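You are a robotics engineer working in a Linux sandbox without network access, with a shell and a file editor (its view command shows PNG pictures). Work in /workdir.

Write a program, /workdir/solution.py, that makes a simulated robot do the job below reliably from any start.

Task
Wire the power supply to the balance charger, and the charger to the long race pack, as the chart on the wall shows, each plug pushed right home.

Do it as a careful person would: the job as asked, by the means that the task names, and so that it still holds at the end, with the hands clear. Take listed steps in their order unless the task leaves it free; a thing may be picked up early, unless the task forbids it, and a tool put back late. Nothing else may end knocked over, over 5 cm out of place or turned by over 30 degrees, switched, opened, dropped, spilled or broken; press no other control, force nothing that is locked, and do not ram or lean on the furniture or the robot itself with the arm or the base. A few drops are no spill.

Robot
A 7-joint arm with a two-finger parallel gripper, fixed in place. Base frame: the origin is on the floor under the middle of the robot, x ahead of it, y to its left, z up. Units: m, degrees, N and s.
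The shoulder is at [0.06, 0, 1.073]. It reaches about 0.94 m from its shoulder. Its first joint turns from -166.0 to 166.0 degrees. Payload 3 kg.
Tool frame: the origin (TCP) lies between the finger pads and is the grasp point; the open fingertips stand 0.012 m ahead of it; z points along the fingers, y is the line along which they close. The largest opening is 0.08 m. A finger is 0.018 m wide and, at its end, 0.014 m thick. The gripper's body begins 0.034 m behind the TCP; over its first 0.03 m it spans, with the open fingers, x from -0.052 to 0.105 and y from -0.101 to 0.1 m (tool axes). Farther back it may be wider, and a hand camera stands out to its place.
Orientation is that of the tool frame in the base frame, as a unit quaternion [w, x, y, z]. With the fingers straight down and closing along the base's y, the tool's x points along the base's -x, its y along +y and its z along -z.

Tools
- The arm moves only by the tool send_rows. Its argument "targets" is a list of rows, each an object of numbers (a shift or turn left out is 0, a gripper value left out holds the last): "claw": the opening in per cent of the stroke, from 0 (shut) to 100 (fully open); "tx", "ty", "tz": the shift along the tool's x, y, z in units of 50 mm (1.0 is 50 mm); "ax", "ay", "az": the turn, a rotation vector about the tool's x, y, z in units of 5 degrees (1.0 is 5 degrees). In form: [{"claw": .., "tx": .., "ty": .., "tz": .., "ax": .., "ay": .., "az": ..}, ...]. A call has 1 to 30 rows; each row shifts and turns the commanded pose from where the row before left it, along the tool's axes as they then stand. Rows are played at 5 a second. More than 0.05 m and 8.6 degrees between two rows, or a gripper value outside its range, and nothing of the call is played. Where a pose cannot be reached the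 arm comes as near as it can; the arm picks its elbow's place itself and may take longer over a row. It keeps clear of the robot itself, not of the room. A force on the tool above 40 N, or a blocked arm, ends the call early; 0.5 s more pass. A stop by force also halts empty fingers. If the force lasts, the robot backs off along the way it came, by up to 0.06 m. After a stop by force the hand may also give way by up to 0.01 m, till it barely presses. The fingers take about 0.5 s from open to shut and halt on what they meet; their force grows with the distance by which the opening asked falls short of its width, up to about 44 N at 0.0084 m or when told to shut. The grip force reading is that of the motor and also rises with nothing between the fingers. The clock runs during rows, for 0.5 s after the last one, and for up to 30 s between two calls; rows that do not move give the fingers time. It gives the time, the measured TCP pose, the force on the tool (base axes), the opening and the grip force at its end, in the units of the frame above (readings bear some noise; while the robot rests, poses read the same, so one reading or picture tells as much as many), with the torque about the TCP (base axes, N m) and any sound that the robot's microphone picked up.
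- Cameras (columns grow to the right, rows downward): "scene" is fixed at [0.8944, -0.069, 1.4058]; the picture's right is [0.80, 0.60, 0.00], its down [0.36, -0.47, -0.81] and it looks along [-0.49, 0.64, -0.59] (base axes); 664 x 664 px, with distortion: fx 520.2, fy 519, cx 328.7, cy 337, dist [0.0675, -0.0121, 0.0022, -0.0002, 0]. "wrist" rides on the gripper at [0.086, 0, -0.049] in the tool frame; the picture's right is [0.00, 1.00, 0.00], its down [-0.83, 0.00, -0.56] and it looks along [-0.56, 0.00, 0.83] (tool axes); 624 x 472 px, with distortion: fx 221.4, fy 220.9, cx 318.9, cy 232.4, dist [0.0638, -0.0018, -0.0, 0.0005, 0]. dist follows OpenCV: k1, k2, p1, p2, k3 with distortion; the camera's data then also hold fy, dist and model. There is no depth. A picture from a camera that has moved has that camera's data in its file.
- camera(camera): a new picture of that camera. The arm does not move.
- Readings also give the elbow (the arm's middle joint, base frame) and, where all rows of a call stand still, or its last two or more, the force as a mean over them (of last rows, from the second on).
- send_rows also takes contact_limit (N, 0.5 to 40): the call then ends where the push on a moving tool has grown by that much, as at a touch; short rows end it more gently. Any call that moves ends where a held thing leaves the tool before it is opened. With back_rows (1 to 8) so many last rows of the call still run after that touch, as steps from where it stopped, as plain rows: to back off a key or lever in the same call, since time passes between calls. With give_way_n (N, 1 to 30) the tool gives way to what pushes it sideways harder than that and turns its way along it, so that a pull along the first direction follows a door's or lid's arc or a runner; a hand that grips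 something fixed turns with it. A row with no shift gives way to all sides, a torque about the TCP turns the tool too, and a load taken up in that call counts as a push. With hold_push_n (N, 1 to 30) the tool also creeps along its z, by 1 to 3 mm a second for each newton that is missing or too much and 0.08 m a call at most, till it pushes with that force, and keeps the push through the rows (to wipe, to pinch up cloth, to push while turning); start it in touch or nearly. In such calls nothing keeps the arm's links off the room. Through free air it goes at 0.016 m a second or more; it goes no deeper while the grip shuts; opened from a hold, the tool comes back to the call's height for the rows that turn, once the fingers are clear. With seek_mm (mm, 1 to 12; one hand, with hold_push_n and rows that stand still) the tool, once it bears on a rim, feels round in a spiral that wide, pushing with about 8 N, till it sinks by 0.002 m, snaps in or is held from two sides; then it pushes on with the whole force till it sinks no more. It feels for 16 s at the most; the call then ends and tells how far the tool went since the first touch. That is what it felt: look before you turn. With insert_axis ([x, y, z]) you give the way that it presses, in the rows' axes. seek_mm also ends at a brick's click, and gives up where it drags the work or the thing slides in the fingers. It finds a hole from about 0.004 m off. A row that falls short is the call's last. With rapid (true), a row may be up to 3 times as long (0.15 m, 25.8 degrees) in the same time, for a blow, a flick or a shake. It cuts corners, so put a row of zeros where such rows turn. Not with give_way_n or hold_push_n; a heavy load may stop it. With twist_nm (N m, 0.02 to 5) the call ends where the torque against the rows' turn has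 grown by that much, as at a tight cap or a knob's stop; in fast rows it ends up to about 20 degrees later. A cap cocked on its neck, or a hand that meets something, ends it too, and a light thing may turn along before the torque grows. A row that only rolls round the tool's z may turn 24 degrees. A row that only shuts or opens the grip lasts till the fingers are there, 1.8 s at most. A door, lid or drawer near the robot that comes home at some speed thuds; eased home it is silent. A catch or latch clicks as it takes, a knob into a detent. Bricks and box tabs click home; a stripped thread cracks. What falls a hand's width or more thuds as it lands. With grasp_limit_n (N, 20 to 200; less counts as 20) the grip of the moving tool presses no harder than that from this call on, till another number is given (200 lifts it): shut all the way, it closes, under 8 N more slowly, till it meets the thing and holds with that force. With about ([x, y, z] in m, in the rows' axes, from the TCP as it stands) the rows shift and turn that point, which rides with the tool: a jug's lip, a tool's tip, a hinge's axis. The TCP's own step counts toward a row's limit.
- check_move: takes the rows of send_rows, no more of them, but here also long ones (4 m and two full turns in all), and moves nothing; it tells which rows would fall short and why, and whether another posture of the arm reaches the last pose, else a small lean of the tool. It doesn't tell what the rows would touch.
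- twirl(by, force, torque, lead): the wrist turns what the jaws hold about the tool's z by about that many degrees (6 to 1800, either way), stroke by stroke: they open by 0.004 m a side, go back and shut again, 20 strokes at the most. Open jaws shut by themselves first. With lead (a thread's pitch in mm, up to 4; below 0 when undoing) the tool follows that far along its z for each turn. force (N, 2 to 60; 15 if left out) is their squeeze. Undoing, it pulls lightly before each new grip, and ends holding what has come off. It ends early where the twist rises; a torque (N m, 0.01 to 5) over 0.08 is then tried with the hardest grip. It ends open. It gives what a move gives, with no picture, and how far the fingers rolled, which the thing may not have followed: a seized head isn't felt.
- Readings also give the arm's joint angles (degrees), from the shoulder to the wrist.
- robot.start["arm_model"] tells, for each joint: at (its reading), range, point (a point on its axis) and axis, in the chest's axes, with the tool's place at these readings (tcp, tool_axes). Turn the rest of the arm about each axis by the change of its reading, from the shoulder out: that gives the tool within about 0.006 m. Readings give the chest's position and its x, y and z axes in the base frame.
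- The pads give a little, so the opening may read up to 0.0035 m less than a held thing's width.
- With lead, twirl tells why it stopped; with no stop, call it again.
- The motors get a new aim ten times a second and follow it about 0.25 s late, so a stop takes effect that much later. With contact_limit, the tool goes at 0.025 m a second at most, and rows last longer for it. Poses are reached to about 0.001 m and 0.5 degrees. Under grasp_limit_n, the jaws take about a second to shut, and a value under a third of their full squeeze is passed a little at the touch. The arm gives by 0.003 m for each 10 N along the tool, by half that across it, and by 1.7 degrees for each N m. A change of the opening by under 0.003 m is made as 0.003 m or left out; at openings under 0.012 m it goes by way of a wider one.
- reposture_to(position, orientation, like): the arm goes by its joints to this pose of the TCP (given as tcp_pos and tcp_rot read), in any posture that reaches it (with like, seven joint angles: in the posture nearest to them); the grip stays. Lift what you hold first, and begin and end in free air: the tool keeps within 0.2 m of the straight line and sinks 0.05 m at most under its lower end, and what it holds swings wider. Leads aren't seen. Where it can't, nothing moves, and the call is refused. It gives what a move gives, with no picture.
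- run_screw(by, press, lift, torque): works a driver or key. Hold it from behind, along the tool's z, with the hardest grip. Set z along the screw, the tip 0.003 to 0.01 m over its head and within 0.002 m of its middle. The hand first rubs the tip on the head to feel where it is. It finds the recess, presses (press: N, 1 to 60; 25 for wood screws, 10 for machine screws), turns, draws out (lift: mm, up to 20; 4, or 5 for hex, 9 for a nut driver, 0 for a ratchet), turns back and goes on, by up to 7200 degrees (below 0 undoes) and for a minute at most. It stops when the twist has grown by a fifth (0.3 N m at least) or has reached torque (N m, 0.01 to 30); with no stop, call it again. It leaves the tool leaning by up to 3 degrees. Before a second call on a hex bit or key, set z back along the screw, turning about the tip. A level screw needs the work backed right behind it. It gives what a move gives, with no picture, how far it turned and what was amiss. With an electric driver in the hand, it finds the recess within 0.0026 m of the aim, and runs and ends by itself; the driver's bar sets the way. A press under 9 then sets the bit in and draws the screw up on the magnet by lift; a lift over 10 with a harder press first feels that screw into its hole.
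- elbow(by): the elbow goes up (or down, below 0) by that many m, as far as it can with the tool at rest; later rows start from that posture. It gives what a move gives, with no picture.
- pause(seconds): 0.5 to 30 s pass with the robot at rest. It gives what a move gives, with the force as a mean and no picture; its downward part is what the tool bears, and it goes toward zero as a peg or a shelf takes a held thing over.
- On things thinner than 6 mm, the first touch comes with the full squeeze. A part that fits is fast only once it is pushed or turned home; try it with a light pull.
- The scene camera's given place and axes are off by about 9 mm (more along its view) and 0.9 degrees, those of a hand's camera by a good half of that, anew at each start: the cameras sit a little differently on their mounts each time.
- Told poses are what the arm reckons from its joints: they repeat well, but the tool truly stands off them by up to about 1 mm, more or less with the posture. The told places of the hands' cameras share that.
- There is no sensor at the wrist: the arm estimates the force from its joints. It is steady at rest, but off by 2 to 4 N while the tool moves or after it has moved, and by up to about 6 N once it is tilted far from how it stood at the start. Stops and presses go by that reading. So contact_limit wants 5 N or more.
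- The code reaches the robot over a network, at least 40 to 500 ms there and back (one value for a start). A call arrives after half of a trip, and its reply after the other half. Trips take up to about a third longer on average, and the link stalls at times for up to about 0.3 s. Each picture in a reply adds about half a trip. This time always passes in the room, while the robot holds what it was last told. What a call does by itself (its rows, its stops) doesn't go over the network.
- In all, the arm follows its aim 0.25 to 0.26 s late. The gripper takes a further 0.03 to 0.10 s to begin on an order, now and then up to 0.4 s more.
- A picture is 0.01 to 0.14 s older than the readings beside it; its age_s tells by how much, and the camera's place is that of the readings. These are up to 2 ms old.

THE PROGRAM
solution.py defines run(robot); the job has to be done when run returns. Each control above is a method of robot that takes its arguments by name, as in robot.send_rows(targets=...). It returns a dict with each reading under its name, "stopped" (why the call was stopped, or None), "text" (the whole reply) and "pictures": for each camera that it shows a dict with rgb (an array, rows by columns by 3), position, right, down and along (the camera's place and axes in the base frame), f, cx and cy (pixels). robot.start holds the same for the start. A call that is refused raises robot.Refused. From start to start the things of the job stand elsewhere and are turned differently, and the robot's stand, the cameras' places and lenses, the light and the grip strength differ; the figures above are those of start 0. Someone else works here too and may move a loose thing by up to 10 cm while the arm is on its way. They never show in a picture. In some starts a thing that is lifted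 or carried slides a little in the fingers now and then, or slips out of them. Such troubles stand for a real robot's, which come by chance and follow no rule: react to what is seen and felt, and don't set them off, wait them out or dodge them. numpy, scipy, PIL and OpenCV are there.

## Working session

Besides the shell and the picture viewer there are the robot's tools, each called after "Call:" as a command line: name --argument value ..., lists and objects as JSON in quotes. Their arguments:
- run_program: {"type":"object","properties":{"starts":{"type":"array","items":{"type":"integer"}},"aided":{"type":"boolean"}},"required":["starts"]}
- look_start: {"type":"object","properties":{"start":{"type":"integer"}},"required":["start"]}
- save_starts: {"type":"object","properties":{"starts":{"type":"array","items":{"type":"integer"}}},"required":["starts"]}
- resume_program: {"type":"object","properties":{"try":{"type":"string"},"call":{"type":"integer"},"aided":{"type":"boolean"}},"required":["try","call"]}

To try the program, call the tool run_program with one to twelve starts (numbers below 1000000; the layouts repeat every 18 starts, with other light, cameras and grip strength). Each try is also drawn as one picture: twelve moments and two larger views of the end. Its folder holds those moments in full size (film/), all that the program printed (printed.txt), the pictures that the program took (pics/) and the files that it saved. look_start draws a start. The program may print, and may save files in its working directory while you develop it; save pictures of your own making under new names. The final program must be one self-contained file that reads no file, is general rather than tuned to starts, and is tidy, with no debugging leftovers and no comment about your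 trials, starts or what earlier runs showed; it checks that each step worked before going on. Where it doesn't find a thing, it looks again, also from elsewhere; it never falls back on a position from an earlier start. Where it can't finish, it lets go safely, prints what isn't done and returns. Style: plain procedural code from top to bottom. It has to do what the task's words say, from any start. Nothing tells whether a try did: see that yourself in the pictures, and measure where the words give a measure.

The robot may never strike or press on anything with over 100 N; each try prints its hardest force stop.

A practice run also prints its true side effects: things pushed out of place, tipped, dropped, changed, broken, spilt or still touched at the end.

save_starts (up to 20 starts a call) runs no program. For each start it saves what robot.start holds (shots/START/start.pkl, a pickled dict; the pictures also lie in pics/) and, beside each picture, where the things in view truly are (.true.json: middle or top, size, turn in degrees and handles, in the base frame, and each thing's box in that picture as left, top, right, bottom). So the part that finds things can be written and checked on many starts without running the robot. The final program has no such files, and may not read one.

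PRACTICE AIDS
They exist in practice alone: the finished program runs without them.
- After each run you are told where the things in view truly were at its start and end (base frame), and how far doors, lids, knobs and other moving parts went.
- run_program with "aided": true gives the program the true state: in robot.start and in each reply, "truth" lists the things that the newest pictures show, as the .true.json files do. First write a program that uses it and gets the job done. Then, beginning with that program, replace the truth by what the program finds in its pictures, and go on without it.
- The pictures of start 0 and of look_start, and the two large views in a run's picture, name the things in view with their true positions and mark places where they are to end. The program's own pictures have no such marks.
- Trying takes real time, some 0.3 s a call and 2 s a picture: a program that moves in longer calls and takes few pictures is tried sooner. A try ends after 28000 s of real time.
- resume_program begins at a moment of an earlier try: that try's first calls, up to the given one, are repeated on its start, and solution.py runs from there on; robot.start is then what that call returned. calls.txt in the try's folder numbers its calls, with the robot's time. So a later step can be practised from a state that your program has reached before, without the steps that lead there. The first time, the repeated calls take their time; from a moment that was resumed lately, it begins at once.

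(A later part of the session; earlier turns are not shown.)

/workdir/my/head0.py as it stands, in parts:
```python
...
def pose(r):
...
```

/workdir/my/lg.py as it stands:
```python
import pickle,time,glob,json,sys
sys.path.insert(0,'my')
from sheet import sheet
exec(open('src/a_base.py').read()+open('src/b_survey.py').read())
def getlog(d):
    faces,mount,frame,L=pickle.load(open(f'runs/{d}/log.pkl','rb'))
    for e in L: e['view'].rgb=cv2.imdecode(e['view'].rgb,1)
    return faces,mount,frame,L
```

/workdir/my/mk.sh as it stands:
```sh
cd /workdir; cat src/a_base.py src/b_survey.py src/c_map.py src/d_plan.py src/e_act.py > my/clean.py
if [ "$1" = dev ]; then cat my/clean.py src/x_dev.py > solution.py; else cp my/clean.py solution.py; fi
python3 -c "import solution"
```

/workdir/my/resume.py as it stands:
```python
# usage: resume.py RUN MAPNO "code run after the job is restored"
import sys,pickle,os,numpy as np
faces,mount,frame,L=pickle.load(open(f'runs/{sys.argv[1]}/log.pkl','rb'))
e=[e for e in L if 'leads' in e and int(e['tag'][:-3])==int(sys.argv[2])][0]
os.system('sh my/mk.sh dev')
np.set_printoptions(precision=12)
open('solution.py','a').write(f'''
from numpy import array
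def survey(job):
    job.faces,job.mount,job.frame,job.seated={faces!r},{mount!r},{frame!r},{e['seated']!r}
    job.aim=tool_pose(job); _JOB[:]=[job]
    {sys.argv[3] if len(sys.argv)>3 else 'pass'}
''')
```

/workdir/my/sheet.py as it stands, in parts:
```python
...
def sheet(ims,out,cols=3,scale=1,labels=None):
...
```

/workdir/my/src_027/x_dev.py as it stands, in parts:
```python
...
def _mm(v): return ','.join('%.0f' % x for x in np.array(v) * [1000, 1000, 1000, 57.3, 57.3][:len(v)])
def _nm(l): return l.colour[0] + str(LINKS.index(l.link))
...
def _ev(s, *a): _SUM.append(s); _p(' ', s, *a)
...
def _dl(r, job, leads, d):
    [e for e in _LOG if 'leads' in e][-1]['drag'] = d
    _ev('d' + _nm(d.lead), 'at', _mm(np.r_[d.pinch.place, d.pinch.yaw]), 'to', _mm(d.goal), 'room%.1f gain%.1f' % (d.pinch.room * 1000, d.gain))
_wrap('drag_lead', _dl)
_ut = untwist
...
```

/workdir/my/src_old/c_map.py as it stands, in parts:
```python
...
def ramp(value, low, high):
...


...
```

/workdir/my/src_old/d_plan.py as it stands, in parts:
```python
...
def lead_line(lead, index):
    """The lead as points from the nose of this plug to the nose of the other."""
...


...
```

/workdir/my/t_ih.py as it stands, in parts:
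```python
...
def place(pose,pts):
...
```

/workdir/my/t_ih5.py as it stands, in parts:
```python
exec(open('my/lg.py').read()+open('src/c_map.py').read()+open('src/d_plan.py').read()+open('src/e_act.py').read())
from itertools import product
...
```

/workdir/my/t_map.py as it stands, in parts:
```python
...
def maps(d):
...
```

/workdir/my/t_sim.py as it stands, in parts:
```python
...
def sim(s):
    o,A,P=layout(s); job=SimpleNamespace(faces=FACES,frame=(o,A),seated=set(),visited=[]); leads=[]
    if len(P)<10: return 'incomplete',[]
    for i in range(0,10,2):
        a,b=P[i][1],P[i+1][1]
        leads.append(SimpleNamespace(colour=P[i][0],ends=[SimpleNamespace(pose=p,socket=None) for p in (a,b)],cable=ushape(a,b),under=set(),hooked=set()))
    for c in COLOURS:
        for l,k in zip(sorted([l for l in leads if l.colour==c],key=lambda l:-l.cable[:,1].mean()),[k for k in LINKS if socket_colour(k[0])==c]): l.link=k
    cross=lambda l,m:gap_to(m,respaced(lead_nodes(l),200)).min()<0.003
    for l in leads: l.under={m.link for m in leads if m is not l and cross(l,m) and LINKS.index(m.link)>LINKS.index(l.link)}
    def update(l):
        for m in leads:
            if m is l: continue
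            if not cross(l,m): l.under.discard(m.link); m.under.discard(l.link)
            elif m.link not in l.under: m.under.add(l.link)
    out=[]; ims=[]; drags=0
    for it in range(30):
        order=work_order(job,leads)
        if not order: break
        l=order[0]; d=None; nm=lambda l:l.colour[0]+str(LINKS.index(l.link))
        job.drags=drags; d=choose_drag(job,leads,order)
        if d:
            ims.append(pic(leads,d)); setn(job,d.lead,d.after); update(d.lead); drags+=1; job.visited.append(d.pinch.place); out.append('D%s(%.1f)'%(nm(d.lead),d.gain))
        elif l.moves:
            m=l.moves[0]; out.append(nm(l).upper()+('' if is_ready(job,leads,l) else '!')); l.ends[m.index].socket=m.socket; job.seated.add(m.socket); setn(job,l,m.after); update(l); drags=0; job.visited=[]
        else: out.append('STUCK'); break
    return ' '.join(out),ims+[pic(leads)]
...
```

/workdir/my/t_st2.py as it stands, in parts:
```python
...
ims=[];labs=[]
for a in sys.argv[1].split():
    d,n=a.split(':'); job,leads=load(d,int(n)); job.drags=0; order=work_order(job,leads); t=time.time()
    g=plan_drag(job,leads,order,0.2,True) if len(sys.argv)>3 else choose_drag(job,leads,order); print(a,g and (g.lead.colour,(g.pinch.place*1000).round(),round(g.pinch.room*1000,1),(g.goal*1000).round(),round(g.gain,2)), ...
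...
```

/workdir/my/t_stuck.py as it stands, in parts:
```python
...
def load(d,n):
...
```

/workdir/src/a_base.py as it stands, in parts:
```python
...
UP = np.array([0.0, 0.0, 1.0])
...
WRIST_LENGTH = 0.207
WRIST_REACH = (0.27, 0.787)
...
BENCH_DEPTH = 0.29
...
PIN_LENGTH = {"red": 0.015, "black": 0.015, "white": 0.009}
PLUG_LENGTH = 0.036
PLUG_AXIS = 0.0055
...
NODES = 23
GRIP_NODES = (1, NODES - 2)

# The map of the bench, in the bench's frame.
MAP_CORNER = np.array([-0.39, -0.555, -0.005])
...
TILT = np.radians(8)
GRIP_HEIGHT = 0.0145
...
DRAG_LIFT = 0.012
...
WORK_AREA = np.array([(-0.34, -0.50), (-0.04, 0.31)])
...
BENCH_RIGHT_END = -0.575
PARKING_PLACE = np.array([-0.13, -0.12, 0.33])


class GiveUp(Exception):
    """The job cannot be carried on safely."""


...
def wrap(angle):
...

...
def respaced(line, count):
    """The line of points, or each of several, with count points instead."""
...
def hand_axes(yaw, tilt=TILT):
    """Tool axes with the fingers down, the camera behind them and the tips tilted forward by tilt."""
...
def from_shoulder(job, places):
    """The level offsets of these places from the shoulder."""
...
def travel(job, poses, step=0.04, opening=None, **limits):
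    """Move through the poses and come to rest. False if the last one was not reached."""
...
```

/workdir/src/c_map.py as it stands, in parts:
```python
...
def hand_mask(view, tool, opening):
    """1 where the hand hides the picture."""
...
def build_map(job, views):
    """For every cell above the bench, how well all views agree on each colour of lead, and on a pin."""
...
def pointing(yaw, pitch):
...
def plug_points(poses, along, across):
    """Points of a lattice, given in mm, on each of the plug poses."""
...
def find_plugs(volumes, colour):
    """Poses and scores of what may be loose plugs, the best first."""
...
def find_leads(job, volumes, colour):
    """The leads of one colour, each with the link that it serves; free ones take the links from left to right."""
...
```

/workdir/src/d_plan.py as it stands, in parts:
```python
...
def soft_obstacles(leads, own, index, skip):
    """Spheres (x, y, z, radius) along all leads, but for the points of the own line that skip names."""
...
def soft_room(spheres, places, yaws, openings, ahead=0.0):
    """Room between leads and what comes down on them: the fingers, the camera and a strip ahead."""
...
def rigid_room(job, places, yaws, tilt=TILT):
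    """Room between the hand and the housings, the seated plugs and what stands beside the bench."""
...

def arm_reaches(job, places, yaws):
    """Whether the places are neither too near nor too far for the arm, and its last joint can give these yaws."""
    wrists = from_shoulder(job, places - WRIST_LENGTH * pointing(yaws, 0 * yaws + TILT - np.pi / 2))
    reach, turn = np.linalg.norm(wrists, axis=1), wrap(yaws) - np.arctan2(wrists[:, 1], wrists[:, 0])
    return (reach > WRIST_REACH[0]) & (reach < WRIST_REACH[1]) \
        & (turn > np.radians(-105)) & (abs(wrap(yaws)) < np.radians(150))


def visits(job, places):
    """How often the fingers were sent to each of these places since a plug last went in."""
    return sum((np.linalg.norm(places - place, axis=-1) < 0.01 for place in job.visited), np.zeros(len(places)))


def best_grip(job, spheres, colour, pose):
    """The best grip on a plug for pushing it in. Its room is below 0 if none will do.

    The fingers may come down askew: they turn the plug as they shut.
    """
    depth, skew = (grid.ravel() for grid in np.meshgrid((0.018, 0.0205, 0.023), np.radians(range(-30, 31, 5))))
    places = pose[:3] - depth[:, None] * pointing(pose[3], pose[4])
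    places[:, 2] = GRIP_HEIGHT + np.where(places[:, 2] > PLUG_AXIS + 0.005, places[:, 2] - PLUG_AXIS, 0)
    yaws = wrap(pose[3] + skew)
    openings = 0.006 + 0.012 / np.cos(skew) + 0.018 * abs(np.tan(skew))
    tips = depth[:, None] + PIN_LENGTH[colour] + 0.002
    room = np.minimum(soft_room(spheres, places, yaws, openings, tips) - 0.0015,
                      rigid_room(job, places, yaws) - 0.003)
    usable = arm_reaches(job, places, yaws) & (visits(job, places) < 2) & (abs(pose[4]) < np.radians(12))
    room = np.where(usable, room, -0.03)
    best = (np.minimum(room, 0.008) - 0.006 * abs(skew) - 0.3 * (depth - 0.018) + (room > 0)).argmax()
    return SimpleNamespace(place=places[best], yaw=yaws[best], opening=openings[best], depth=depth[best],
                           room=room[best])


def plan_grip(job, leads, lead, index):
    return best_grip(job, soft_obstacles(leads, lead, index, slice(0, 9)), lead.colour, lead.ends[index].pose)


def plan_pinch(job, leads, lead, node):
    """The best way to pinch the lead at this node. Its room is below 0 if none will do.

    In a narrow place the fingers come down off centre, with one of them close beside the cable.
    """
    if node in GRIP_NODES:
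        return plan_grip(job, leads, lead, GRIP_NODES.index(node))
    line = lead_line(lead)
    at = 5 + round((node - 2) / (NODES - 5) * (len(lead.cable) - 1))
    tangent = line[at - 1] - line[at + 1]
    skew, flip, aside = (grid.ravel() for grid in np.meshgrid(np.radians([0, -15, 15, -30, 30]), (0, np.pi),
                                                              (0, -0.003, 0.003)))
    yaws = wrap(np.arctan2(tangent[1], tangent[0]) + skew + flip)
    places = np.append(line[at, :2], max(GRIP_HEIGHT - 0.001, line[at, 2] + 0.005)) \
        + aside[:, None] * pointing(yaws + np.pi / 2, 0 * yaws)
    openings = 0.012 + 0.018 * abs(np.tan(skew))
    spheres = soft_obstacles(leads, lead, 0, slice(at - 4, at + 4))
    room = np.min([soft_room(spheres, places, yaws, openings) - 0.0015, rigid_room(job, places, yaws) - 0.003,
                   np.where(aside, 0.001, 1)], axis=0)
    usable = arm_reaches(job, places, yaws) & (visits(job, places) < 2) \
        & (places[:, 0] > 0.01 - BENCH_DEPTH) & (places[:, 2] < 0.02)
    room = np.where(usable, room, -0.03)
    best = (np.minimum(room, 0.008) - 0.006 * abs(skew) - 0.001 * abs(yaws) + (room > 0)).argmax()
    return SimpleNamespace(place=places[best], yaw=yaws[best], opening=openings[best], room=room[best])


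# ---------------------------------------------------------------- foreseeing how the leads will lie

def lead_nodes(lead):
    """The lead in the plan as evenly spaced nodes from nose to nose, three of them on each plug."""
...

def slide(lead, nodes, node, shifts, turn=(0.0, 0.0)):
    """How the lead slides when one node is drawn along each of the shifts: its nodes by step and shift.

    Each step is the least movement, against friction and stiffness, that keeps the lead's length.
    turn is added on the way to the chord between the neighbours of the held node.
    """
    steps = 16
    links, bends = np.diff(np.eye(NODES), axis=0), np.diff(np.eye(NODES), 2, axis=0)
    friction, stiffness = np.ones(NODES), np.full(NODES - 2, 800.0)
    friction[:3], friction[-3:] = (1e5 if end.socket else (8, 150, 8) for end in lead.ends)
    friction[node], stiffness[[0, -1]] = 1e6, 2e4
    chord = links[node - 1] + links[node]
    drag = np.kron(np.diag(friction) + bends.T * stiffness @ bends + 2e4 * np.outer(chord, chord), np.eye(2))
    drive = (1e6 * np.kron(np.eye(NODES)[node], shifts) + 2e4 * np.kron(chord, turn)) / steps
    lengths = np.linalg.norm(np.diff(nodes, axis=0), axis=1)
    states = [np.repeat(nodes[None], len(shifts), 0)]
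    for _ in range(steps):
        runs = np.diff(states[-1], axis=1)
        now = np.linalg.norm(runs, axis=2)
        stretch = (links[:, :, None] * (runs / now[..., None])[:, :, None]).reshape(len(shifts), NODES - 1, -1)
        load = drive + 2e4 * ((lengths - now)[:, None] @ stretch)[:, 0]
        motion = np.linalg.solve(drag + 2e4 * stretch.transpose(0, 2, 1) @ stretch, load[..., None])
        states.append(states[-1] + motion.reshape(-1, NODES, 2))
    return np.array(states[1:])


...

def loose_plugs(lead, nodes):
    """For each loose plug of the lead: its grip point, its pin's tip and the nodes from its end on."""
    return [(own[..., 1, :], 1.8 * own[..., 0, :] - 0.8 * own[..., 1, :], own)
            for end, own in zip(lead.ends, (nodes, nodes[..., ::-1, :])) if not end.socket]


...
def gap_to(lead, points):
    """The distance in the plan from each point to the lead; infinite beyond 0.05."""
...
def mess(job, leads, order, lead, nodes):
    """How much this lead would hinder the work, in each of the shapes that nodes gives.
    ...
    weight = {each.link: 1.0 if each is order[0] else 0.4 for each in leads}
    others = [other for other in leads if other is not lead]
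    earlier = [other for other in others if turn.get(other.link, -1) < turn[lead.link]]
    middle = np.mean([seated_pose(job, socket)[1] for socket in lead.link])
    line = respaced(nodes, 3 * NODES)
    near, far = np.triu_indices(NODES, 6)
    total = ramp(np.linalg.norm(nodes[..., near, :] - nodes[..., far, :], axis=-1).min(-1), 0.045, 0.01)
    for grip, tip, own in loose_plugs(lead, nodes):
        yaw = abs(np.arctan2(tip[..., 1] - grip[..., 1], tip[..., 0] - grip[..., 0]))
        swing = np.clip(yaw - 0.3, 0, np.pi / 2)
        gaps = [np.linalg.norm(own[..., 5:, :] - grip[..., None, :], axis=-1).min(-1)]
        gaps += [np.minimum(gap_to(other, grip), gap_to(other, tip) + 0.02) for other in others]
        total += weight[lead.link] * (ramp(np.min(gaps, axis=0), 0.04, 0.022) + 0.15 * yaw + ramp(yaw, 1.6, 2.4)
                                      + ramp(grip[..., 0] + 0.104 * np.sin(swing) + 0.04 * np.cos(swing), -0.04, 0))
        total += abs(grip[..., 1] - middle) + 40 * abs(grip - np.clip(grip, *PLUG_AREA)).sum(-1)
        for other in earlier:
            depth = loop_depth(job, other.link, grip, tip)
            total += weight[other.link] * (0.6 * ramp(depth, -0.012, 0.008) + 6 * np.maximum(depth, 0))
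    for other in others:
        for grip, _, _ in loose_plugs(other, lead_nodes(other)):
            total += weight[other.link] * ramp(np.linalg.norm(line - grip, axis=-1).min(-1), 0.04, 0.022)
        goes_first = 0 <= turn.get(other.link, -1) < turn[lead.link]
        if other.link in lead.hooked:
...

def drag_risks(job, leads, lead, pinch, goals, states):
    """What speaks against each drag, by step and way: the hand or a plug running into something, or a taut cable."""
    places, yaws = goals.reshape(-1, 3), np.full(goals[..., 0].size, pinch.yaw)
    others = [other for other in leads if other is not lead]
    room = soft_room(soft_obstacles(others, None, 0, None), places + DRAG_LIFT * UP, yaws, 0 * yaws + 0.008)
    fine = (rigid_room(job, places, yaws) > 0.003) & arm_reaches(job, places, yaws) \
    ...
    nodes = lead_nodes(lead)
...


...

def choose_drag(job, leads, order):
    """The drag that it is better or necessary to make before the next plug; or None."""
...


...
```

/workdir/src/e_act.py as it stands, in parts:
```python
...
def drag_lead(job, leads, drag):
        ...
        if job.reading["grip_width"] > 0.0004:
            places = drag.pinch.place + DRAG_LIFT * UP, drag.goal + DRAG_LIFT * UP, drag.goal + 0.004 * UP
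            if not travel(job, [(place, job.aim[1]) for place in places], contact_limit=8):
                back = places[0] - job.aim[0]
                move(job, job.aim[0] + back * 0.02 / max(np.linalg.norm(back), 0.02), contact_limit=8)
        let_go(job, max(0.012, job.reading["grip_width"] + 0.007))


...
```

View /workdir/my/z.png

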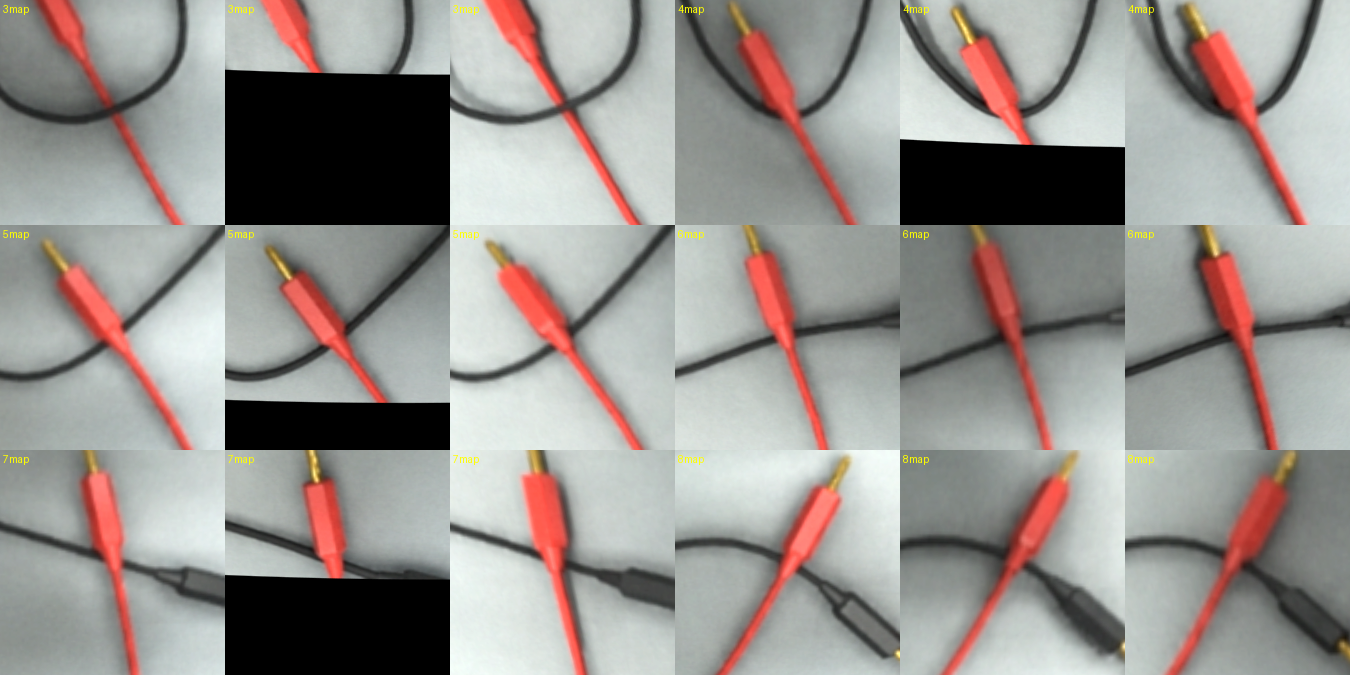

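```bash
cd /workdir && cat > my/t_catch.py <<'EOF'
exec(open('my/lg.py').read()+open('src/c_map.py').read()+open('src/d_plan.py').read())
D=[]
for d in sorted(glob.glob('runs/02[3678]_*/log.pkl')):
    faces,mount,frame,L=pickle.load(open(d,'rb')); M=[{k:e.get(k) for k in ('leads','drag','seated','visited','tag')} for e in L if 'leads' in e]; del L
    D.append((d[5:-8],faces,frame,M))
pickle.dump(D,open('my/maps.pkl','wb'))
rows=[]
for name,faces,frame,M in D:
    for a,b in zip(M,M[1:]):
        g=a['drag']
        if not g or (name[:3]=='027' and int(a['tag'][:-3])>12): continue
        l=g.lead; N=lead_nodes(l); node=np.linalg.norm(N-g.pinch.place[:2],axis=1).argmin()
        S=slide(l,N,node,(g.goal-g.pinch.place)[None,:2])[:,0]
        for o in a['leads']:
            if o is l: continue
            o2=[x for x in b['leads'] if x.link==o.link][0]
            mv=np.max(cKDTree(respaced(lead_nodes(o),200)).query(lead_nodes(o2))[0])
            for (grip,_,own),(st,_,own0) in zip(loose_plugs(l,S),loose_plugs(l,N)):
                moved=ramp(np.linalg.norm(grip-st,axis=-1),0.005,0.015); meet=(moved*ramp(gap_to(o,own[...,:3,:]).min(-1),0.014,0.008)).max()
                held=np.linalg.norm(st-g.pinch.place[:2])<0.01
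                if meet>0.5: rows.append((o.link in l.under,held,round(mv*1000),name,a['tag']))
for k in ((False,False),(False,True),(True,False),(True,True)): print('other on top %s, plug held %s:'%k,sorted(r[2] for r in rows if r[:2]==k))
print(sum(bool(m['drag']) for d in D for m in d[3]))
EOF
python3 my/t_catch.py
```

```text
other on top False, plug held False: [1, 1, 1, 1, 1, 2, 2, 2, 6, 7, 9, 10, 11, 18, 21, 49, 64, 70, 73, 74, 78]
other on top False, plug held True: [1, 1, 1, 5]
other on top True, plug held False: [1, 2, 2, 4, 11]
other on top True, plug held True: []
328
```

```bash
cd /workdir && cp -r src my/src_030 && python3 - <<'EOF'
p='src/d_plan.py'; s=open(p).read()
def cut(a,b,new):
    global s
    i=s.index(a); j=s.index(b,i); s=s[:i]+new+s[j:]
cut('def arm_reaches','def visits','''def wrist_turn(job, places, yaws):
    """How far out the wrist has to be for these places and yaws, and how far it has to turn to the right."""
    wrists = from_shoulder(job, places - WRIST_LENGTH * pointing(yaws, 0 * yaws + TILT - np.pi / 2))
    return np.linalg.norm(wrists, axis=-1), np.arctan2(wrists[..., 1], wrists[..., 0]) - wrap(yaws)


def arm_reaches(job, places, yaws):
    """Whether the places are neither too near nor too far for the arm, and its last joint can give these yaws."""
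    reach, turn = wrist_turn(job, places, yaws)
    return (reach > WRIST_REACH[0]) & (reach < WRIST_REACH[1]) \\
        & (turn < np.radians(105)) & (abs(wrap(yaws)) < np.radians(150))


''')
cut('def best_grip','def plan_grip','''def hold_room(job, spheres, places, yaws, openings, ahead=0.0):
    """The room that each way to take hold leaves; well below 0 if the arm cannot give it, or has tried it twice."""
    room = np.minimum(soft_room(spheres, places, yaws, openings, ahead) - 0.0015, rigid_room(job, places, yaws) - 0.003)
    return np.where(arm_reaches(job, places, yaws) & (visits(job, places) < 2), room, -0.03)


def opening_for(width, skew):
    return 0.006 + width / np.cos(skew) + 0.018 * abs(np.tan(skew))


def best_grip(job, spheres, colour, pose):
    """The best grip on a plug for pushing it in. Its room is below 0 if none will do.

    The fingers may come down askew: they turn the plug as they shut.
    """
    depth, skew = (grid.ravel() for grid in np.meshgrid((0.018, 0.0205, 0.023), np.radians(range(-30, 31, 5))))
    places = pose[:3] - depth[:, None] * pointing(pose[3], pose[4])
    places[:, 2] = GRIP_HEIGHT + np.where(places[:, 2] > PLUG_AXIS + 0.005, places[:, 2] - PLUG_AXIS, 0)
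    yaws, openings = wrap(pose[3] + skew), opening_for(0.012, skew)
    room = hold_room(job, spheres, places, yaws, openings, depth[:, None] + PIN_LENGTH[colour] + 0.002)
    room = np.where(abs(pose[4]) < np.radians(12), room, -0.03)
    best = (np.minimum(room, 0.008) - 0.006 * abs(skew) - 0.3 * (depth - 0.018) + (room > 0)).argmax()
    return SimpleNamespace(place=places[best], yaw=yaws[best], opening=openings[best], depth=depth[best],
                           room=room[best])


''')
cut('def plan_pinch','# ---------------------------------------------------------------- foreseeing','''def plan_pinch(job, leads, lead, node):
    """The best way to pinch the lead at this node, for a drag. Its room is below 0 if none will do.

    In a narrow place the fingers come down off centre, with one of them close beside the cable.
    """
    if node in GRIP_NODES:
        index, at, width, asides = GRIP_NODES.index(node), 2, 0.012, 0
    else:
        index, at, width, asides = 0, 5 + round((node - 2) / (NODES - 5) * (len(lead.cable) - 1)), 0.006, (0, -1, 1)
    line = lead_line(lead, index)
    tangent = line[at - 1] - line[at + 1]
    skew, flip, aside = (grid.ravel() for grid in np.meshgrid(np.radians([0, -15, 15, -30, 30]), (0, np.pi), asides))
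    yaws, openings = wrap(np.arctan2(tangent[1], tangent[0]) + skew + flip), opening_for(width, skew)
    places = np.append(line[at, :2], max(GRIP_HEIGHT - 0.001, line[at, 2] + 0.005)) \\
        + 0.003 * aside[:, None] * pointing(yaws + np.pi / 2, 0 * yaws)
    spheres = soft_obstacles(leads, lead, index, slice(max(at - 4, 0), max(at + 4, 9)))
    room = np.minimum(hold_room(job, spheres, places, yaws, openings), np.where(aside, 0.001, 1))
    room = np.where((places[:, 0] > 0.01 - BENCH_DEPTH) & (places[:, 2] < 0.02), room, -0.03)
    best = (np.minimum(room, 0.008) - 0.006 * abs(skew) - 0.001 * abs(yaws) + (room > 0)).argmax()
    return SimpleNamespace(node=node, place=places[best], yaw=yaws[best], opening=openings[best], room=room[best])


''')
cut('def slide','def loose_plugs','''def slide(lead, nodes, node, shifts, turns):
    """How the lead slides when it is held at one node, which is shifted and turned: its nodes by step and way.

    Each step is the least movement, against friction and stiffness, that keeps the lead's length.
    """
    links, bends = np.diff(np.eye(NODES), axis=0), np.diff(np.eye(NODES), 2, axis=0)
    friction, stiffness = np.ones(NODES), np.full(NODES - 2, 800.0)
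    friction[:3], friction[-3:] = (1e5 if end.socket else (8, 150, 8) for end in lead.ends)
    friction[node], stiffness[[0, -1]] = 1e6, 2e4
    chord = links[node - 1] + links[node]
    drag = np.kron(np.diag(friction) + bends.T * stiffness @ bends + 2e4 * np.outer(chord, chord), np.eye(2))
    lengths = np.linalg.norm(np.diff(nodes, axis=0), axis=1)
    states = [np.repeat(nodes[None], len(shifts), 0)]
    for _ in range(SLIDE_STEPS):
        swing = turns[:, None] * (chord @ states[-1])[:, ::-1] * (-1, 1)
        drive = (1e6 * np.kron(np.eye(NODES)[node], shifts) + 2e4 * np.kron(chord, swing)) / SLIDE_STEPS
        runs = np.diff(states[-1], axis=1)
        now = np.linalg.norm(runs, axis=2)
        stretch = (links[:, :, None] * (runs / now[..., None])[:, :, None]).reshape(len(shifts), NODES - 1, -1)
        load = drive + 2e4 * ((lengths - now)[:, None] @ stretch)[:, 0]
        motion = np.linalg.solve(drag + 2e4 * stretch.transpose(0, 2, 1) @ stretch, load[..., None])
        states.append(states[-1] + motion.reshape(-1, NODES, 2))
    return np.array(states[1:])


def carried(lead, nodes, index, noses):
    """The lead's nodes once this plug is brought to each of the places, pointing at the sockets."""
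    nose, grip = (nodes[::-1] if index else nodes)[:2]
    turns = np.full(len(noses), -np.arctan2(*(nose - grip)[::-1]))
    return slide(lead, nodes, GRIP_NODES[index], noses - (0.018, 0) - grip, turns)[-1]


''')
old=s[s.index("        yaw = abs(np.arctan2(tip"):s.index("        total += abs(grip[..., 1] - middle)")]
new='''        yaw = np.arctan2(tip[..., 1] - grip[..., 1], tip[..., 0] - grip[..., 0])
        twist = np.maximum(abs(yaw), wrist_turn(job, grip @ np.eye(2, 3), yaw)[1])
        swing = np.clip(abs(yaw) - 0.3, 0, np.pi / 2)
        gaps = [np.linalg.norm(own[..., 5:, :] - grip[..., None, :], axis=-1).min(-1)]
        gaps += [np.minimum(gap_to(other, grip), gap_to(other, tip) + 0.02) for other in others]
        total += weight[lead.link] * (ramp(np.min(gaps, axis=0), 0.04, 0.022) + 0.15 * abs(yaw) + ramp(twist, 1.6, 2.4)
                                      + ramp(grip[..., 0] + 0.104 * np.sin(swing) + 0.04 * np.cos(swing), -0.04, 0))
'''
s=s.replace(old,new)
cut('def drag_risks','def choose_drag','''def drag_risks(job, leads, lead, pinch, goals, yaws, states):
    """What speaks against each drag, by step and way: the hand or a plug running into something, or a taut cable."""
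    places, yaws = goals.reshape(-1, 3), yaws.ravel()
    others = [other for other in leads if other is not lead]
    room = soft_room(soft_obstacles(others, None, 0, None), places + DRAG_LIFT * UP, yaws, 0 * yaws + 0.008)
    fine = (rigid_room(job, places, yaws) > 0.003) & arm_reaches(job, places, yaws) \\
        & (places[:, :2] > WORK_AREA[0]).all(1) & (places[:, :2] < WORK_AREA[1]).all(1)
    if lead.ends[0].socket:
        reach = np.linalg.norm(places - plug_points(lead.ends[0].pose, [-1000 * PLUG_LENGTH], [0]), axis=1)
        fine &= reach < 0.88 * 0.018 * (pinch.node - 2)
    risks = np.where(fine, ramp(room, 0, -0.006), 100).reshape(goals.shape[:2])
    for (grip, _, own), (start, _, _) in zip(loose_plugs(lead, states), loose_plugs(lead, lead_nodes(lead))):
        moved = ramp(np.linalg.norm(grip - start, axis=-1), 0.005, 0.015)
        lifted = np.linalg.norm(start - pinch.place[:2]) < 0.01
        for other in others:
            meeting = ramp(gap_to(other, own[..., :3, :]).min(-1), 0.014, 0.008)
            risks += (1.0 if other.link in lead.under else 0.1 if lifted else 0.5) * moved * meeting
    return np.maximum.accumulate(risks) + 0.3 * len(lead.under)


def plan_drag(job, leads, order, least_gain, urgent=False):
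    """The pinch and drag, on any open lead, that promises to lessen the mess most; or None.

    An urgent drag has to shift a plug of the lead that is due, even if the fingers brush another cable.
    """
    lengths, angles, turns = np.array(DRAG_WAYS).T
    angles, turns = np.radians([angles, turns])
    shifts = lengths[:, None] * pointing(angles, 0 * angles)
    share = np.arange(1, SLIDE_STEPS + 1)[:, None] / SLIDE_STEPS
    best = None
    for lead in order[:1] if urgent else order:
        nodes = lead_nodes(lead)
        before = mess(job, leads, order, lead, nodes)
        stuck = [node for index, node in enumerate(GRIP_NODES) if lead is order[0] and not lead.ends[index].socket
                 and all(each.index != index or each.leaves < 0.002 for each in lead.moves)]
        for node in (GRIP_NODES[0], *range(3, NODES - 3), GRIP_NODES[1])[7 * bool(lead.ends[0].socket):]:
            pinch = plan_pinch(job, leads, lead, node)
            if pinch.room <= (-0.004 if urgent else 0):
                continue
            goals, yaws = pinch.place + share[..., None] * shifts, pinch.yaw + share * turns
            states = slide(lead, nodes, node, shifts[:, :2], turns)
            freed = ramp(np.linalg.norm(states - nodes, axis=-1)[..., stuck], 0.01, 0.04).sum(-1)
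            effort = 0.15 * share + 0.15 * (turns != 0) + 10 * (share * lengths < 0.024) \\
                + 75 * max(0.004 - pinch.room, 0) + drag_risks(job, leads, lead, pinch, goals, yaws, states)
            gains = before - mess(job, leads, order, lead, states) + (3 if urgent else 0.3) * freed - effort
            choice = np.unravel_index(gains.argmax(), gains.shape)
            if gains[choice] > (best.gain if best else least_gain):
                best = SimpleNamespace(lead=lead, pinch=pinch, goal=goals[choice], yaw=yaws[choice], gain=gains[choice])
    return best


''')
open(p,'w').write(s)
def sub(p,*pairs):
    s=open(p).read()
    for a,b in pairs:
        assert a in s,(p,a); s=s.replace(a,b)
    open(p,'w').write(s)
sub('src/a_base.py',("GRIP_NODES = (1, NODES - 2)\n","GRIP_NODES = (1, NODES - 2)\nSLIDE_STEPS = 16\n"),
 ("PARKING_PLACE = np.array([-0.13, -0.12, 0.33])\n","""PARKING_PLACE = np.array([-0.13, -0.12, 0.33])

# The drags that are weighed, in whole or in part: length; direction and turn of the hand in degrees.
DRAG_WAYS = [(0.16, angle, 0) for angle in range(0, 360, 15)] \\
    + [(0.08, angle, turn) for angle in range(0, 360, 30) for turn in (-90, 90)]
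"""))
sub('src/e_act.py',("""            places = drag.pinch.place + DRAG_LIFT * UP, drag.goal + DRAG_LIFT * UP, drag.goal + 0.004 * UP
            if not travel(job, [(place, job.aim[1]) for place in places], contact_limit=8):
                back = places[0] - job.aim[0]
""","""            lifted, axes = drag.pinch.place + DRAG_LIFT * UP, hand_axes(drag.yaw)
            way = [(lifted, job.aim[1]), (drag.goal + DRAG_LIFT * UP, axes), (drag.goal + 0.004 * UP, axes)]
            if not travel(job, way, contact_limit=8):
                back = lifted - job.aim[0]
"""))
sub('src/x_dev.py',("    [e for e in _LOG if 'leads' in e][-1]['drag'] = d\n","    [e for e in _LOG if 'leads' in e][-1]['drag'] = d\n    d.after = slide(d.lead, lead_nodes(d.lead), d.pinch.node, (d.goal - d.pinch.place)[None, :2], np.array([d.yaw - d.pinch.yaw]))[-1, 0]\n"),
 ("_ev('d' + _nm(d.lead), 'at', _mm(np.r_[d.pinch.place, d.pinch.yaw]), 'to', _mm(d.goal),","_ev(('d' if d.yaw == d.pinch.yaw else 't') + _nm(d.lead), 'n%d at' % d.pinch.node, _mm(np.r_[d.pinch.place, d.pinch.yaw]), 'to', _mm(np.r_[d.goal, d.yaw]),"))
AFT="slide(d.lead,lead_nodes(d.lead),d.pinch.node,(d.goal-d.pinch.place)[None,:2],np.array([d.yaw-d.pinch.yaw]))[-1,0]"
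sub('my/t_sim.py',("        if d:\n","        if d:\n            d.after="+AFT+"\n"),("out.append('D%s(%.1f)'%(nm(d.lead),d.gain))","out.append('%s%s(%.1f)'%('DT'[int(d.yaw!=d.pinch.yaw)],nm(d.lead),d.gain))"))
sub('my/t_st2.py',("    ims.append(","    if g: d=g; g.after="+AFT+"; print('    node',g.pinch.node,'yaw',np.degrees([g.pinch.yaw,g.yaw]).round())\n    ims.append("))
EOF
sed -i 's/job.drags=0; order=work_order(job,leads)/job.drags=0; job.visited=[]; order=work_order(job,leads)/' my/t_st2.py
python3 my/t_st2.py "030_start103:1 030_start103:2 030_start103:3 030_start103:4 030_start103:5 030_start103:6 030_start103:7 030_start103:8 030_start103:10 030_start103:13 030_start103:17 030_start103:20" "y0=0.32,y1=-0.25,S=640" | sed 's/np.float64//g; s/array//g'
```

```text
030_start103:1 ('red', ([-65.,  66.,  14.]), (6.1), ([-205.,   66.,   14.]), (1.73)) 8
    node 21 yaw [-12. -12.]
030_start103:2 ('red', ([-118.,   -8.,   14.]), (5.7), ([-148.,  -60.,   14.]), (1.11)) 10
    node 21 yaw [12. 12.]
030_start103:3 None 0
030_start103:4 ('black', ([-178.,   33.,   14.]), (13.1), ([-208.,  -19.,   14.]), (1.02)) 9
    node 16 yaw [-18. -18.]
030_start103:5 ('black', ([-137.,  -38.,   14.]), (5.4), ([-119.,   29.,   14.]), (1.88)) 9
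    node 21 yaw [110. 110.]
030_start103:6 ('red', ([-139.,   66.,   14.]), (8.0), ([-210.,   -4.,   14.]), (2.67)) 9
    node 1 yaw [19. 19.]
030_start103:7 ('black', ([-230.,   -1.,   14.]), (13.3), ([-150.,   -1.,   14.]), (2.45)) 8
    node 21 yaw [76. 76.]
030_start103:8 ('red', ([-251.,   45.,   14.]), (13.0), ([-338.,   95.,   14.]), (2.65)) 10
    node 13 yaw [3. 3.]
030_start103:10 ('black', ([-201.,  -59.,   14.]), (8.7), ([-157.,  -34.,   14.]), (1.01)) 9
    node 21 yaw [ 63. 119.]
030_start103:13 ('black', ([-182.,   66.,   14.]), (20.7), ([-137.,   66.,   14.]), (1.39)) 8
    node 21 yaw [ 79. 129.]
030_start103:17 ('black', ([-279.,   62.,   14.]), (21.5), ([-199.,   62.,   14.]), (2.88)) 8
    node 21 yaw [ 51. 141.]
030_start103:20 ('black', ([-162.,  142.,   14.]), (9.0), ([-125.,  207.,   14.]), (1.4)) 7
    node 21 yaw [ 65. 149.]
```

View /workdir/my/z.png

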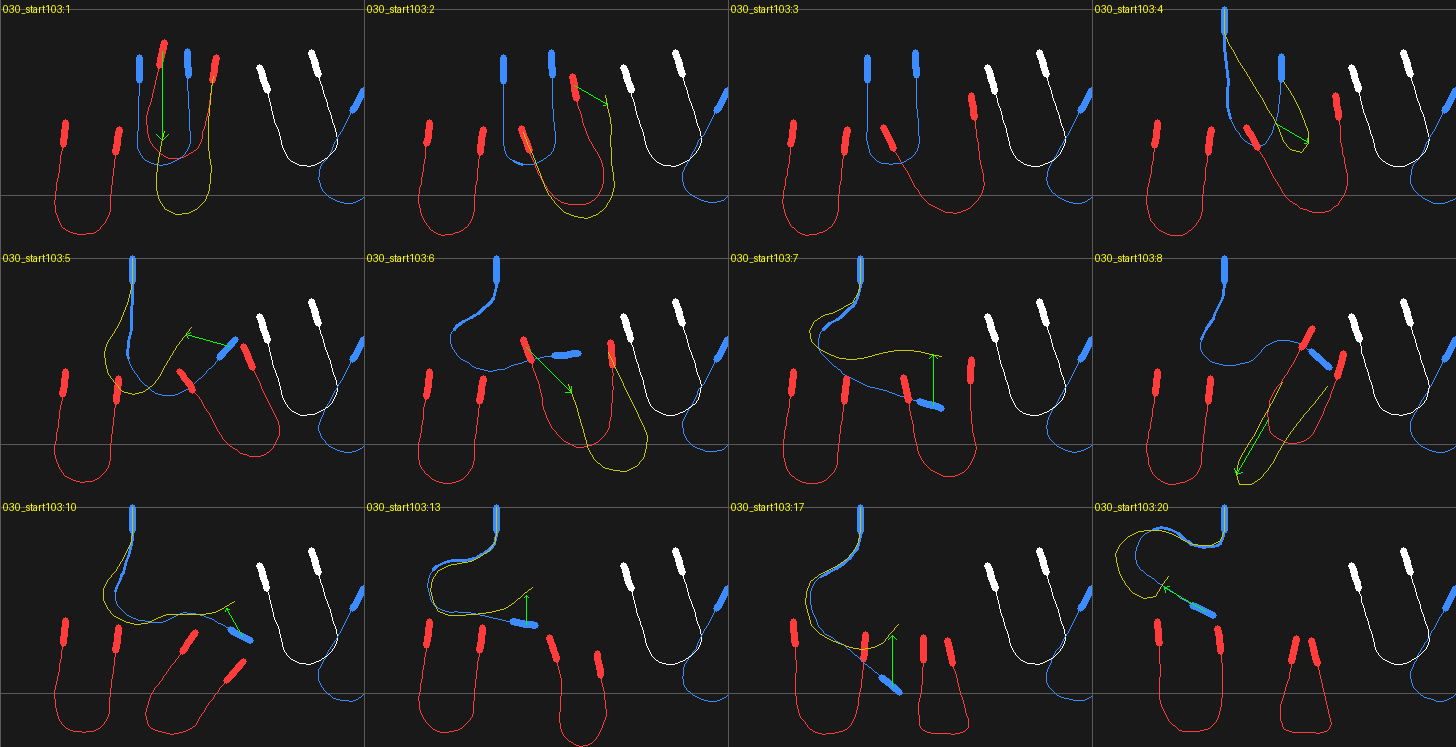

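```bash
cd /workdir && (OMP_NUM_THREADS=1 python3 my/t_sim.py "range(0,9)" my/z.png > my/o1.txt 2>&1 &) ; OMP_NUM_THREADS=1 python3 my/t_sim.py "range(9,18)" my/z2.png > my/o2.txt 2>&1; sleep 30; cat my/o1.txt my/o2.txt; sh my/mk.sh dev
```

```text
0 R0 R0 Dw3(2.2) Db1(0.7) B1 B1 Dw3(1.0) R2 R2 B4 B4 W3 W3 27s
1 Db4(2.5) Dr2(2.4) Db1(0.3) R0 R0 Dr2(1.2) B1 B1 W3 W3 B4 B4 R2 R2 46s
2 Dr2(1.5) Dr2(2.1) B1 B1 R0 R0 W3 W3 R2 R2 B4 B4 24s
3 B1 B1 R0 R0 Dw3(3.8) W3 W3 R2 R2 Db4(2.0) B4 B4 12s
4 Db1(3.0) Dr2(1.2) B1 B1 R0 R0 Dw3(0.8) B4! Tr2(1.2) Db4(0.6) Db4(0.4) Dw3(0.9) B4 W3 W3 R2 R2 57s
5 B1 B1 R0 R0 Dw3(0.9) R2 R2 Tb4(1.2) Dw3(0.6) B4 B4 W3 W3 14s
6 Db1(2.4) R0 R0 Dr2(1.5) Db1(0.7) B1 B1 Dw3(0.7) Db4(0.6) W3 W3 R2 R2 B4 B4 48s
7 B1 B1 R0 R0 Dw3(3.7) Db4(1.5) R2 R2 Dw3(0.9) W3 W3 B4 B4 23s
8 Dr2(1.3) R0 R0 Dr2(0.7) Tb1(0.5) B1 B1 W3 W3 B4 B4 R2 R2 29s
9 B1 B1 R0 R0 Dw3(1.2) Dr2(1.1) Dr2(0.9) Dw3(0.3) W3! Dw3(0.2) W3! R2 R2 B4 B4 33s
10 Db1(1.2) Dr2(0.7) B1 B1 R0 R0 W3 W3 R2 R2 B4 B4 29s
11 Db1(3.2) Db4(2.1) Dr0(1.1) Dr2(0.4) B1 B1 Dr0(0.6) R0 R0 W3 W3 R2 R2 B4 B4 62s
12 Dr2(0.7) B1 B1 R0 R0 Dw3(2.3) R2 R2 B4 B4 Dw3(0.6) W3 W3 23s
13 Dr2(2.1) Dr2(2.0) B1 B1 R0 R0 Dw3(0.8) B4 B4 W3 W3 R2 R2 28s
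14 Dr2(1.4) B1 B1 R0 R0 Dw3(2.2) Db4(1.2) R2 R2 W3 W3 B4 B4 28s
15 B1 B1 R0 R0 Db4(1.0) W3 W3 R2 R2 B4 B4 10s
16 Db1(5.4) Dr2(0.4) B1 B1 R0 R0 B4 B4 W3 W3 R2 R2 21s
17 Dw3(2.1) Db4(0.7) Dr2(0.6) B1 B1 R0 R0 W3 W3 R2 R2 B4 B4 45s
```

```bash
cd /workdir && python3 - <<'EOF'
import glob,os
F=sorted(int(os.path.basename(f)[:3]) for f in glob.glob('runs/030_start103/pics/*.json'))[2:]
C=[l.split()[0] for l in open('runs/030_start103/calls.txt') if 'camera' in l]
print(len(F),len(C),{n:C[F.index(n)] for n in (175,234,463,547)})
EOF
python3 my/resume.py 030_start103 17; python3 -c "import solution"
```

```text
234 234 {175: '150', 234: '204', 463: '420', 547: '501'}
```

Call:
resume_program --try "030_start103" --call 501 --aided true

```text
start 103: the program ran to its end; ended at 2142 s after 478 calls; force stops 1, the hardest at 40 N; side effects: none; picture: runs/031_start103/film.png
truly, at the start (base frame, m): red charging lead middle [-0.032, 0.522, 0.751]; red lead plug middle [0.026, 0.62, 0.755], turned -52.0 degrees; red lead plug middle [0.077, 0.554, 0.755], turned -52.0 degrees; black charging lead middle [0.135, 0.51, 0.753]; black lead plug middle [0.181, 0.609, 0.755], turned -46.0 degrees; black lead plug middle [0.239, 0.562, 0.755], turned -45.0 degrees; red charging lead middle [0.156, 0.504, 0.753]; red lead plug middle [0.223, 0.6, 0.755], turned -57.0 degrees; red lead plug middle [0.264, 0.526, 0.755], turned -52.0 degrees; white charging lead middle [0.29, 0.352, 0.753]; white lead plug middle [0.302, 0.462, 0.755], turned -29.0 degrees; white lead plug middle [0.376, 0.422, 0.755], turned -29.0 degrees; black charging lead middle [0.299, 0.259, 0.753]; black lead plug middle [0.39, 0.328, 0.755], turned -73.0 degrees; black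 lead plug middle [0.411, 0.247, 0.755], turned -75.0 degrees
truly, at the end (base frame, m): red charging lead middle [0.181, 0.575, 0.773]; red lead plug middle [0.197, 0.699, 0.792], turned -45.0 degrees; red lead plug middle [0.305, 0.591, 0.792], turned -45.0 degrees; black charging lead middle [0.204, 0.556, 0.773]; black lead plug middle [0.225, 0.671, 0.792], turned -45.0 degrees; black lead plug middle [0.332, 0.564, 0.792], turned -45.0 degrees; red charging lead middle [0.38, 0.382, 0.776]; red lead plug middle [0.38, 0.516, 0.792], turned -45.0 degrees; red lead plug middle [0.515, 0.381, 0.792], turned -45.0 degrees; white charging lead middle [0.421, 0.337, 0.771]; white lead plug middle [0.432, 0.46, 0.792], turned -45.0 degrees; white lead plug middle [0.545, 0.347, 0.792], turned -45.0 degrees; black charging lead middle [0.436, 0.346, 0.776]; black lead plug middle [0.407, 0.489, 0.792], turned -45.0 degrees; black lead plug middle [0.579, 0.317, 0.792], turned -45.0 degrees
All five leads are plugged in as the chart shows.
```

```bash
cd /workdir && grep -v "^MAP\|order\|inhand\|take True\|press True" runs/031_start103/dev.txt | cut -c1-170; python3 my/seq.py "031_start103:1-12" "y0=0.32,y1=-0.25,S=640"; sh my/mk.sh dev
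```

```text
  db1 n16 at -222,133,14,80 to -137,48,14,80 room7.8 gain2.7
  MISSINGb
  tb1 n19 at -180,43,14,41 to -249,83,14,131 room13.4 gain2.1
  B1 ('charger', 'IN -')
  R0 ('charger', 'IN +')
  R0 ('supply', '+')
  dr2 n3 at -261,-37,14,14 to -261,-87,14,14 room13.1 gain1.6
  dw3 n18 at -134,-187,14,17 to -214,-187,14,17 room13.4 gain0.5
  B4 ('charger', 'OUT -')
  B4 ('pack', '-')
  dw3 n21 at -105,-91,14,10 to -220,-122,14,10 room28.6 gain1.0
  W3 ('pack', 'BAL')
  W3 ('charger', 'BAL')
  R2 ('pack', '+')
  R2 ('charger', 'OUT +')
END 10 real893 db1 MISSINGb tb1 B1 R0 R0 dr2 dw3 B4 B4 dw3 W3 W3 R2 R2
```

View /workdir/my/z.png

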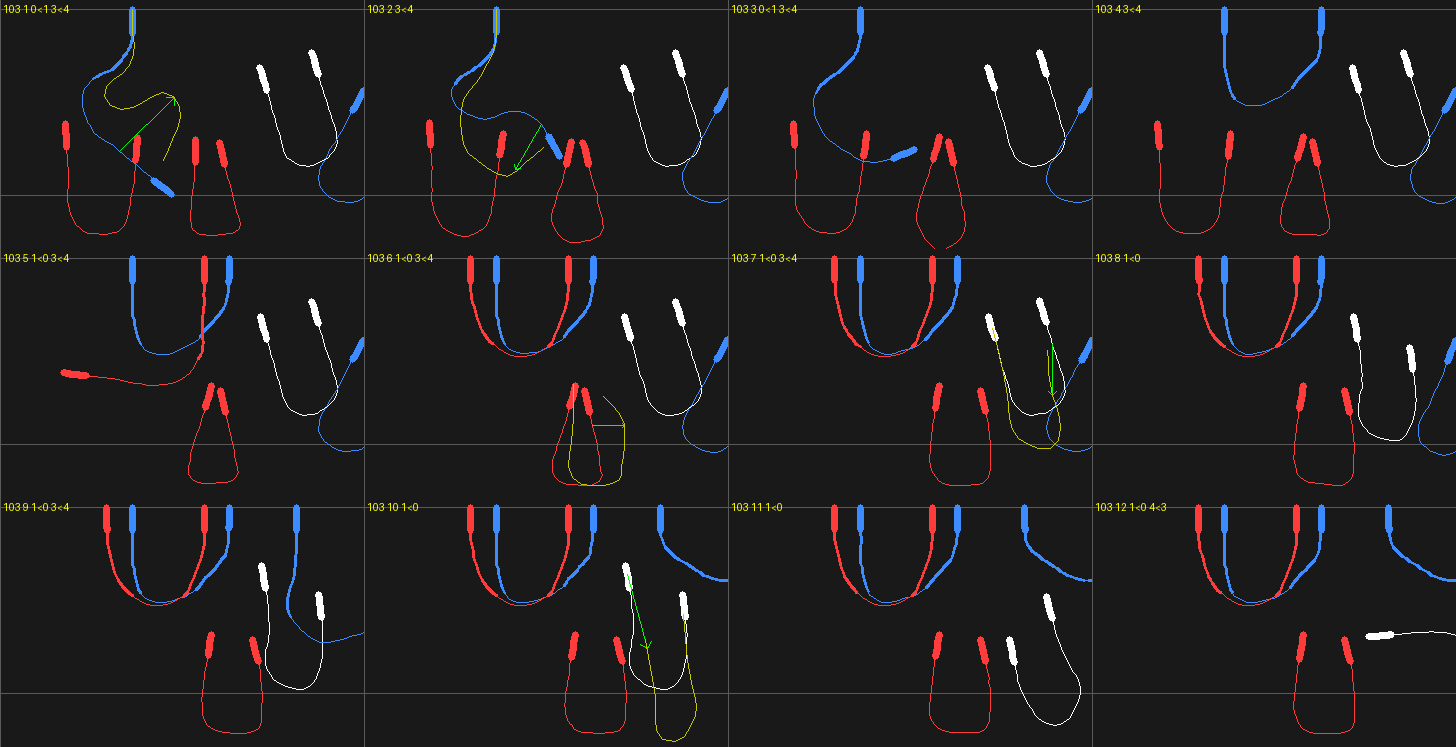

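```bash
cd /workdir && cat > my/t_miss.py <<'EOF'
exec(open('my/lg.py').read()+open('src/c_map.py').read()+open('src/d_plan.py').read())
d,tag,c=sys.argv[1:4]
faces,mount,frame,L=pickle.load(open(f'runs/{d}/log.pkl','rb')); L=[e for e in L if e['tag']==tag+'map']
for e in L: e['view'].rgb=cv2.imdecode(e['view'].rgb,1); e['view'].hidden=hand_mask(e['view'],e['tool'],e['w'])
job=SimpleNamespace(faces=faces,frame=frame,seated=L[-1]['seated'],visited=[]); ims=[]
for k in range(0,len(L),9):
    V=build_map(job,[e['view'] for e in L[k:k+9]])
    print([((p*[1000,1000,1000,57,57]).round().tolist(),round(float(s),2)) for p,s in find_plugs(V,c)[:7]])
    print([round(l.cost) for l in find_leads(job,V,c)])
    ims.append(np.uint8(255*np.clip(np.dstack([V[c][...,2],V[c][...,3],V['pin'][...,3]]),0,1))[::-1,::-1].copy())
print([(t[0],(t[1]*1000).round().tolist(),round(t[2]*57)) for e in L[:9] for t in e['truth'] if t[0]==c][:4])
for e in sorted(L[:9],key=lambda e:np.linalg.norm(e['view'].position[:2]-eval(sys.argv[4])))[:2]: ims.append(e['view'].rgb)
sheet(ims,'my/z.png',2,1,['']*len(ims))
EOF
python3 my/t_miss.py 031_start103 2 black "(-0.2,0.03)"
```

```text
[([-126.0, -249.0, 6.0, 330.0, 0.0], 0.74), ([-168.0, -322.0, 6.0, 327.0, 0.0], 0.72), ([-276.0, -551.0, 9.0, 179.0, 0.0], 0.51), ([-290.0, -540.0, 6.0, 1.0, 0.0], 0.49), ([-275.0, -545.0, 20.0, 177.0, 0.0], 0.49), ([-341.0, -540.0, 6.0, 177.0, 0.0], 0.48), ([-287.0, -532.0, 20.0, 2.0, 0.0], 0.46)]
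[]
[([-127.0, -248.0, 6.0, 329.0, 0.0], 0.81), ([-169.0, -321.0, 6.0, 327.0, 0.0], 0.74), ([-230.0, 15.0, 5.0, 206.0, 3.0], 0.58), ([-280.0, -551.0, 20.0, 182.0, 0.0], 0.51), ([-224.0, -551.0, 20.0, -1.0, 0.0], 0.45), ([-278.0, -545.0, 34.0, 180.0, 0.0], 0.45), ([-216.0, -544.0, 34.0, -0.0, 0.0], 0.44)]
[9, 8]
[('black', [-6.0, 113.0, 42.0], 0), ('black', [-225.0, 18.0, 5.0], -152), ('black', [-132.0, -246.0, 5.0], -28), ('black', [-175.0, -318.0, 5.0], -30)]
```

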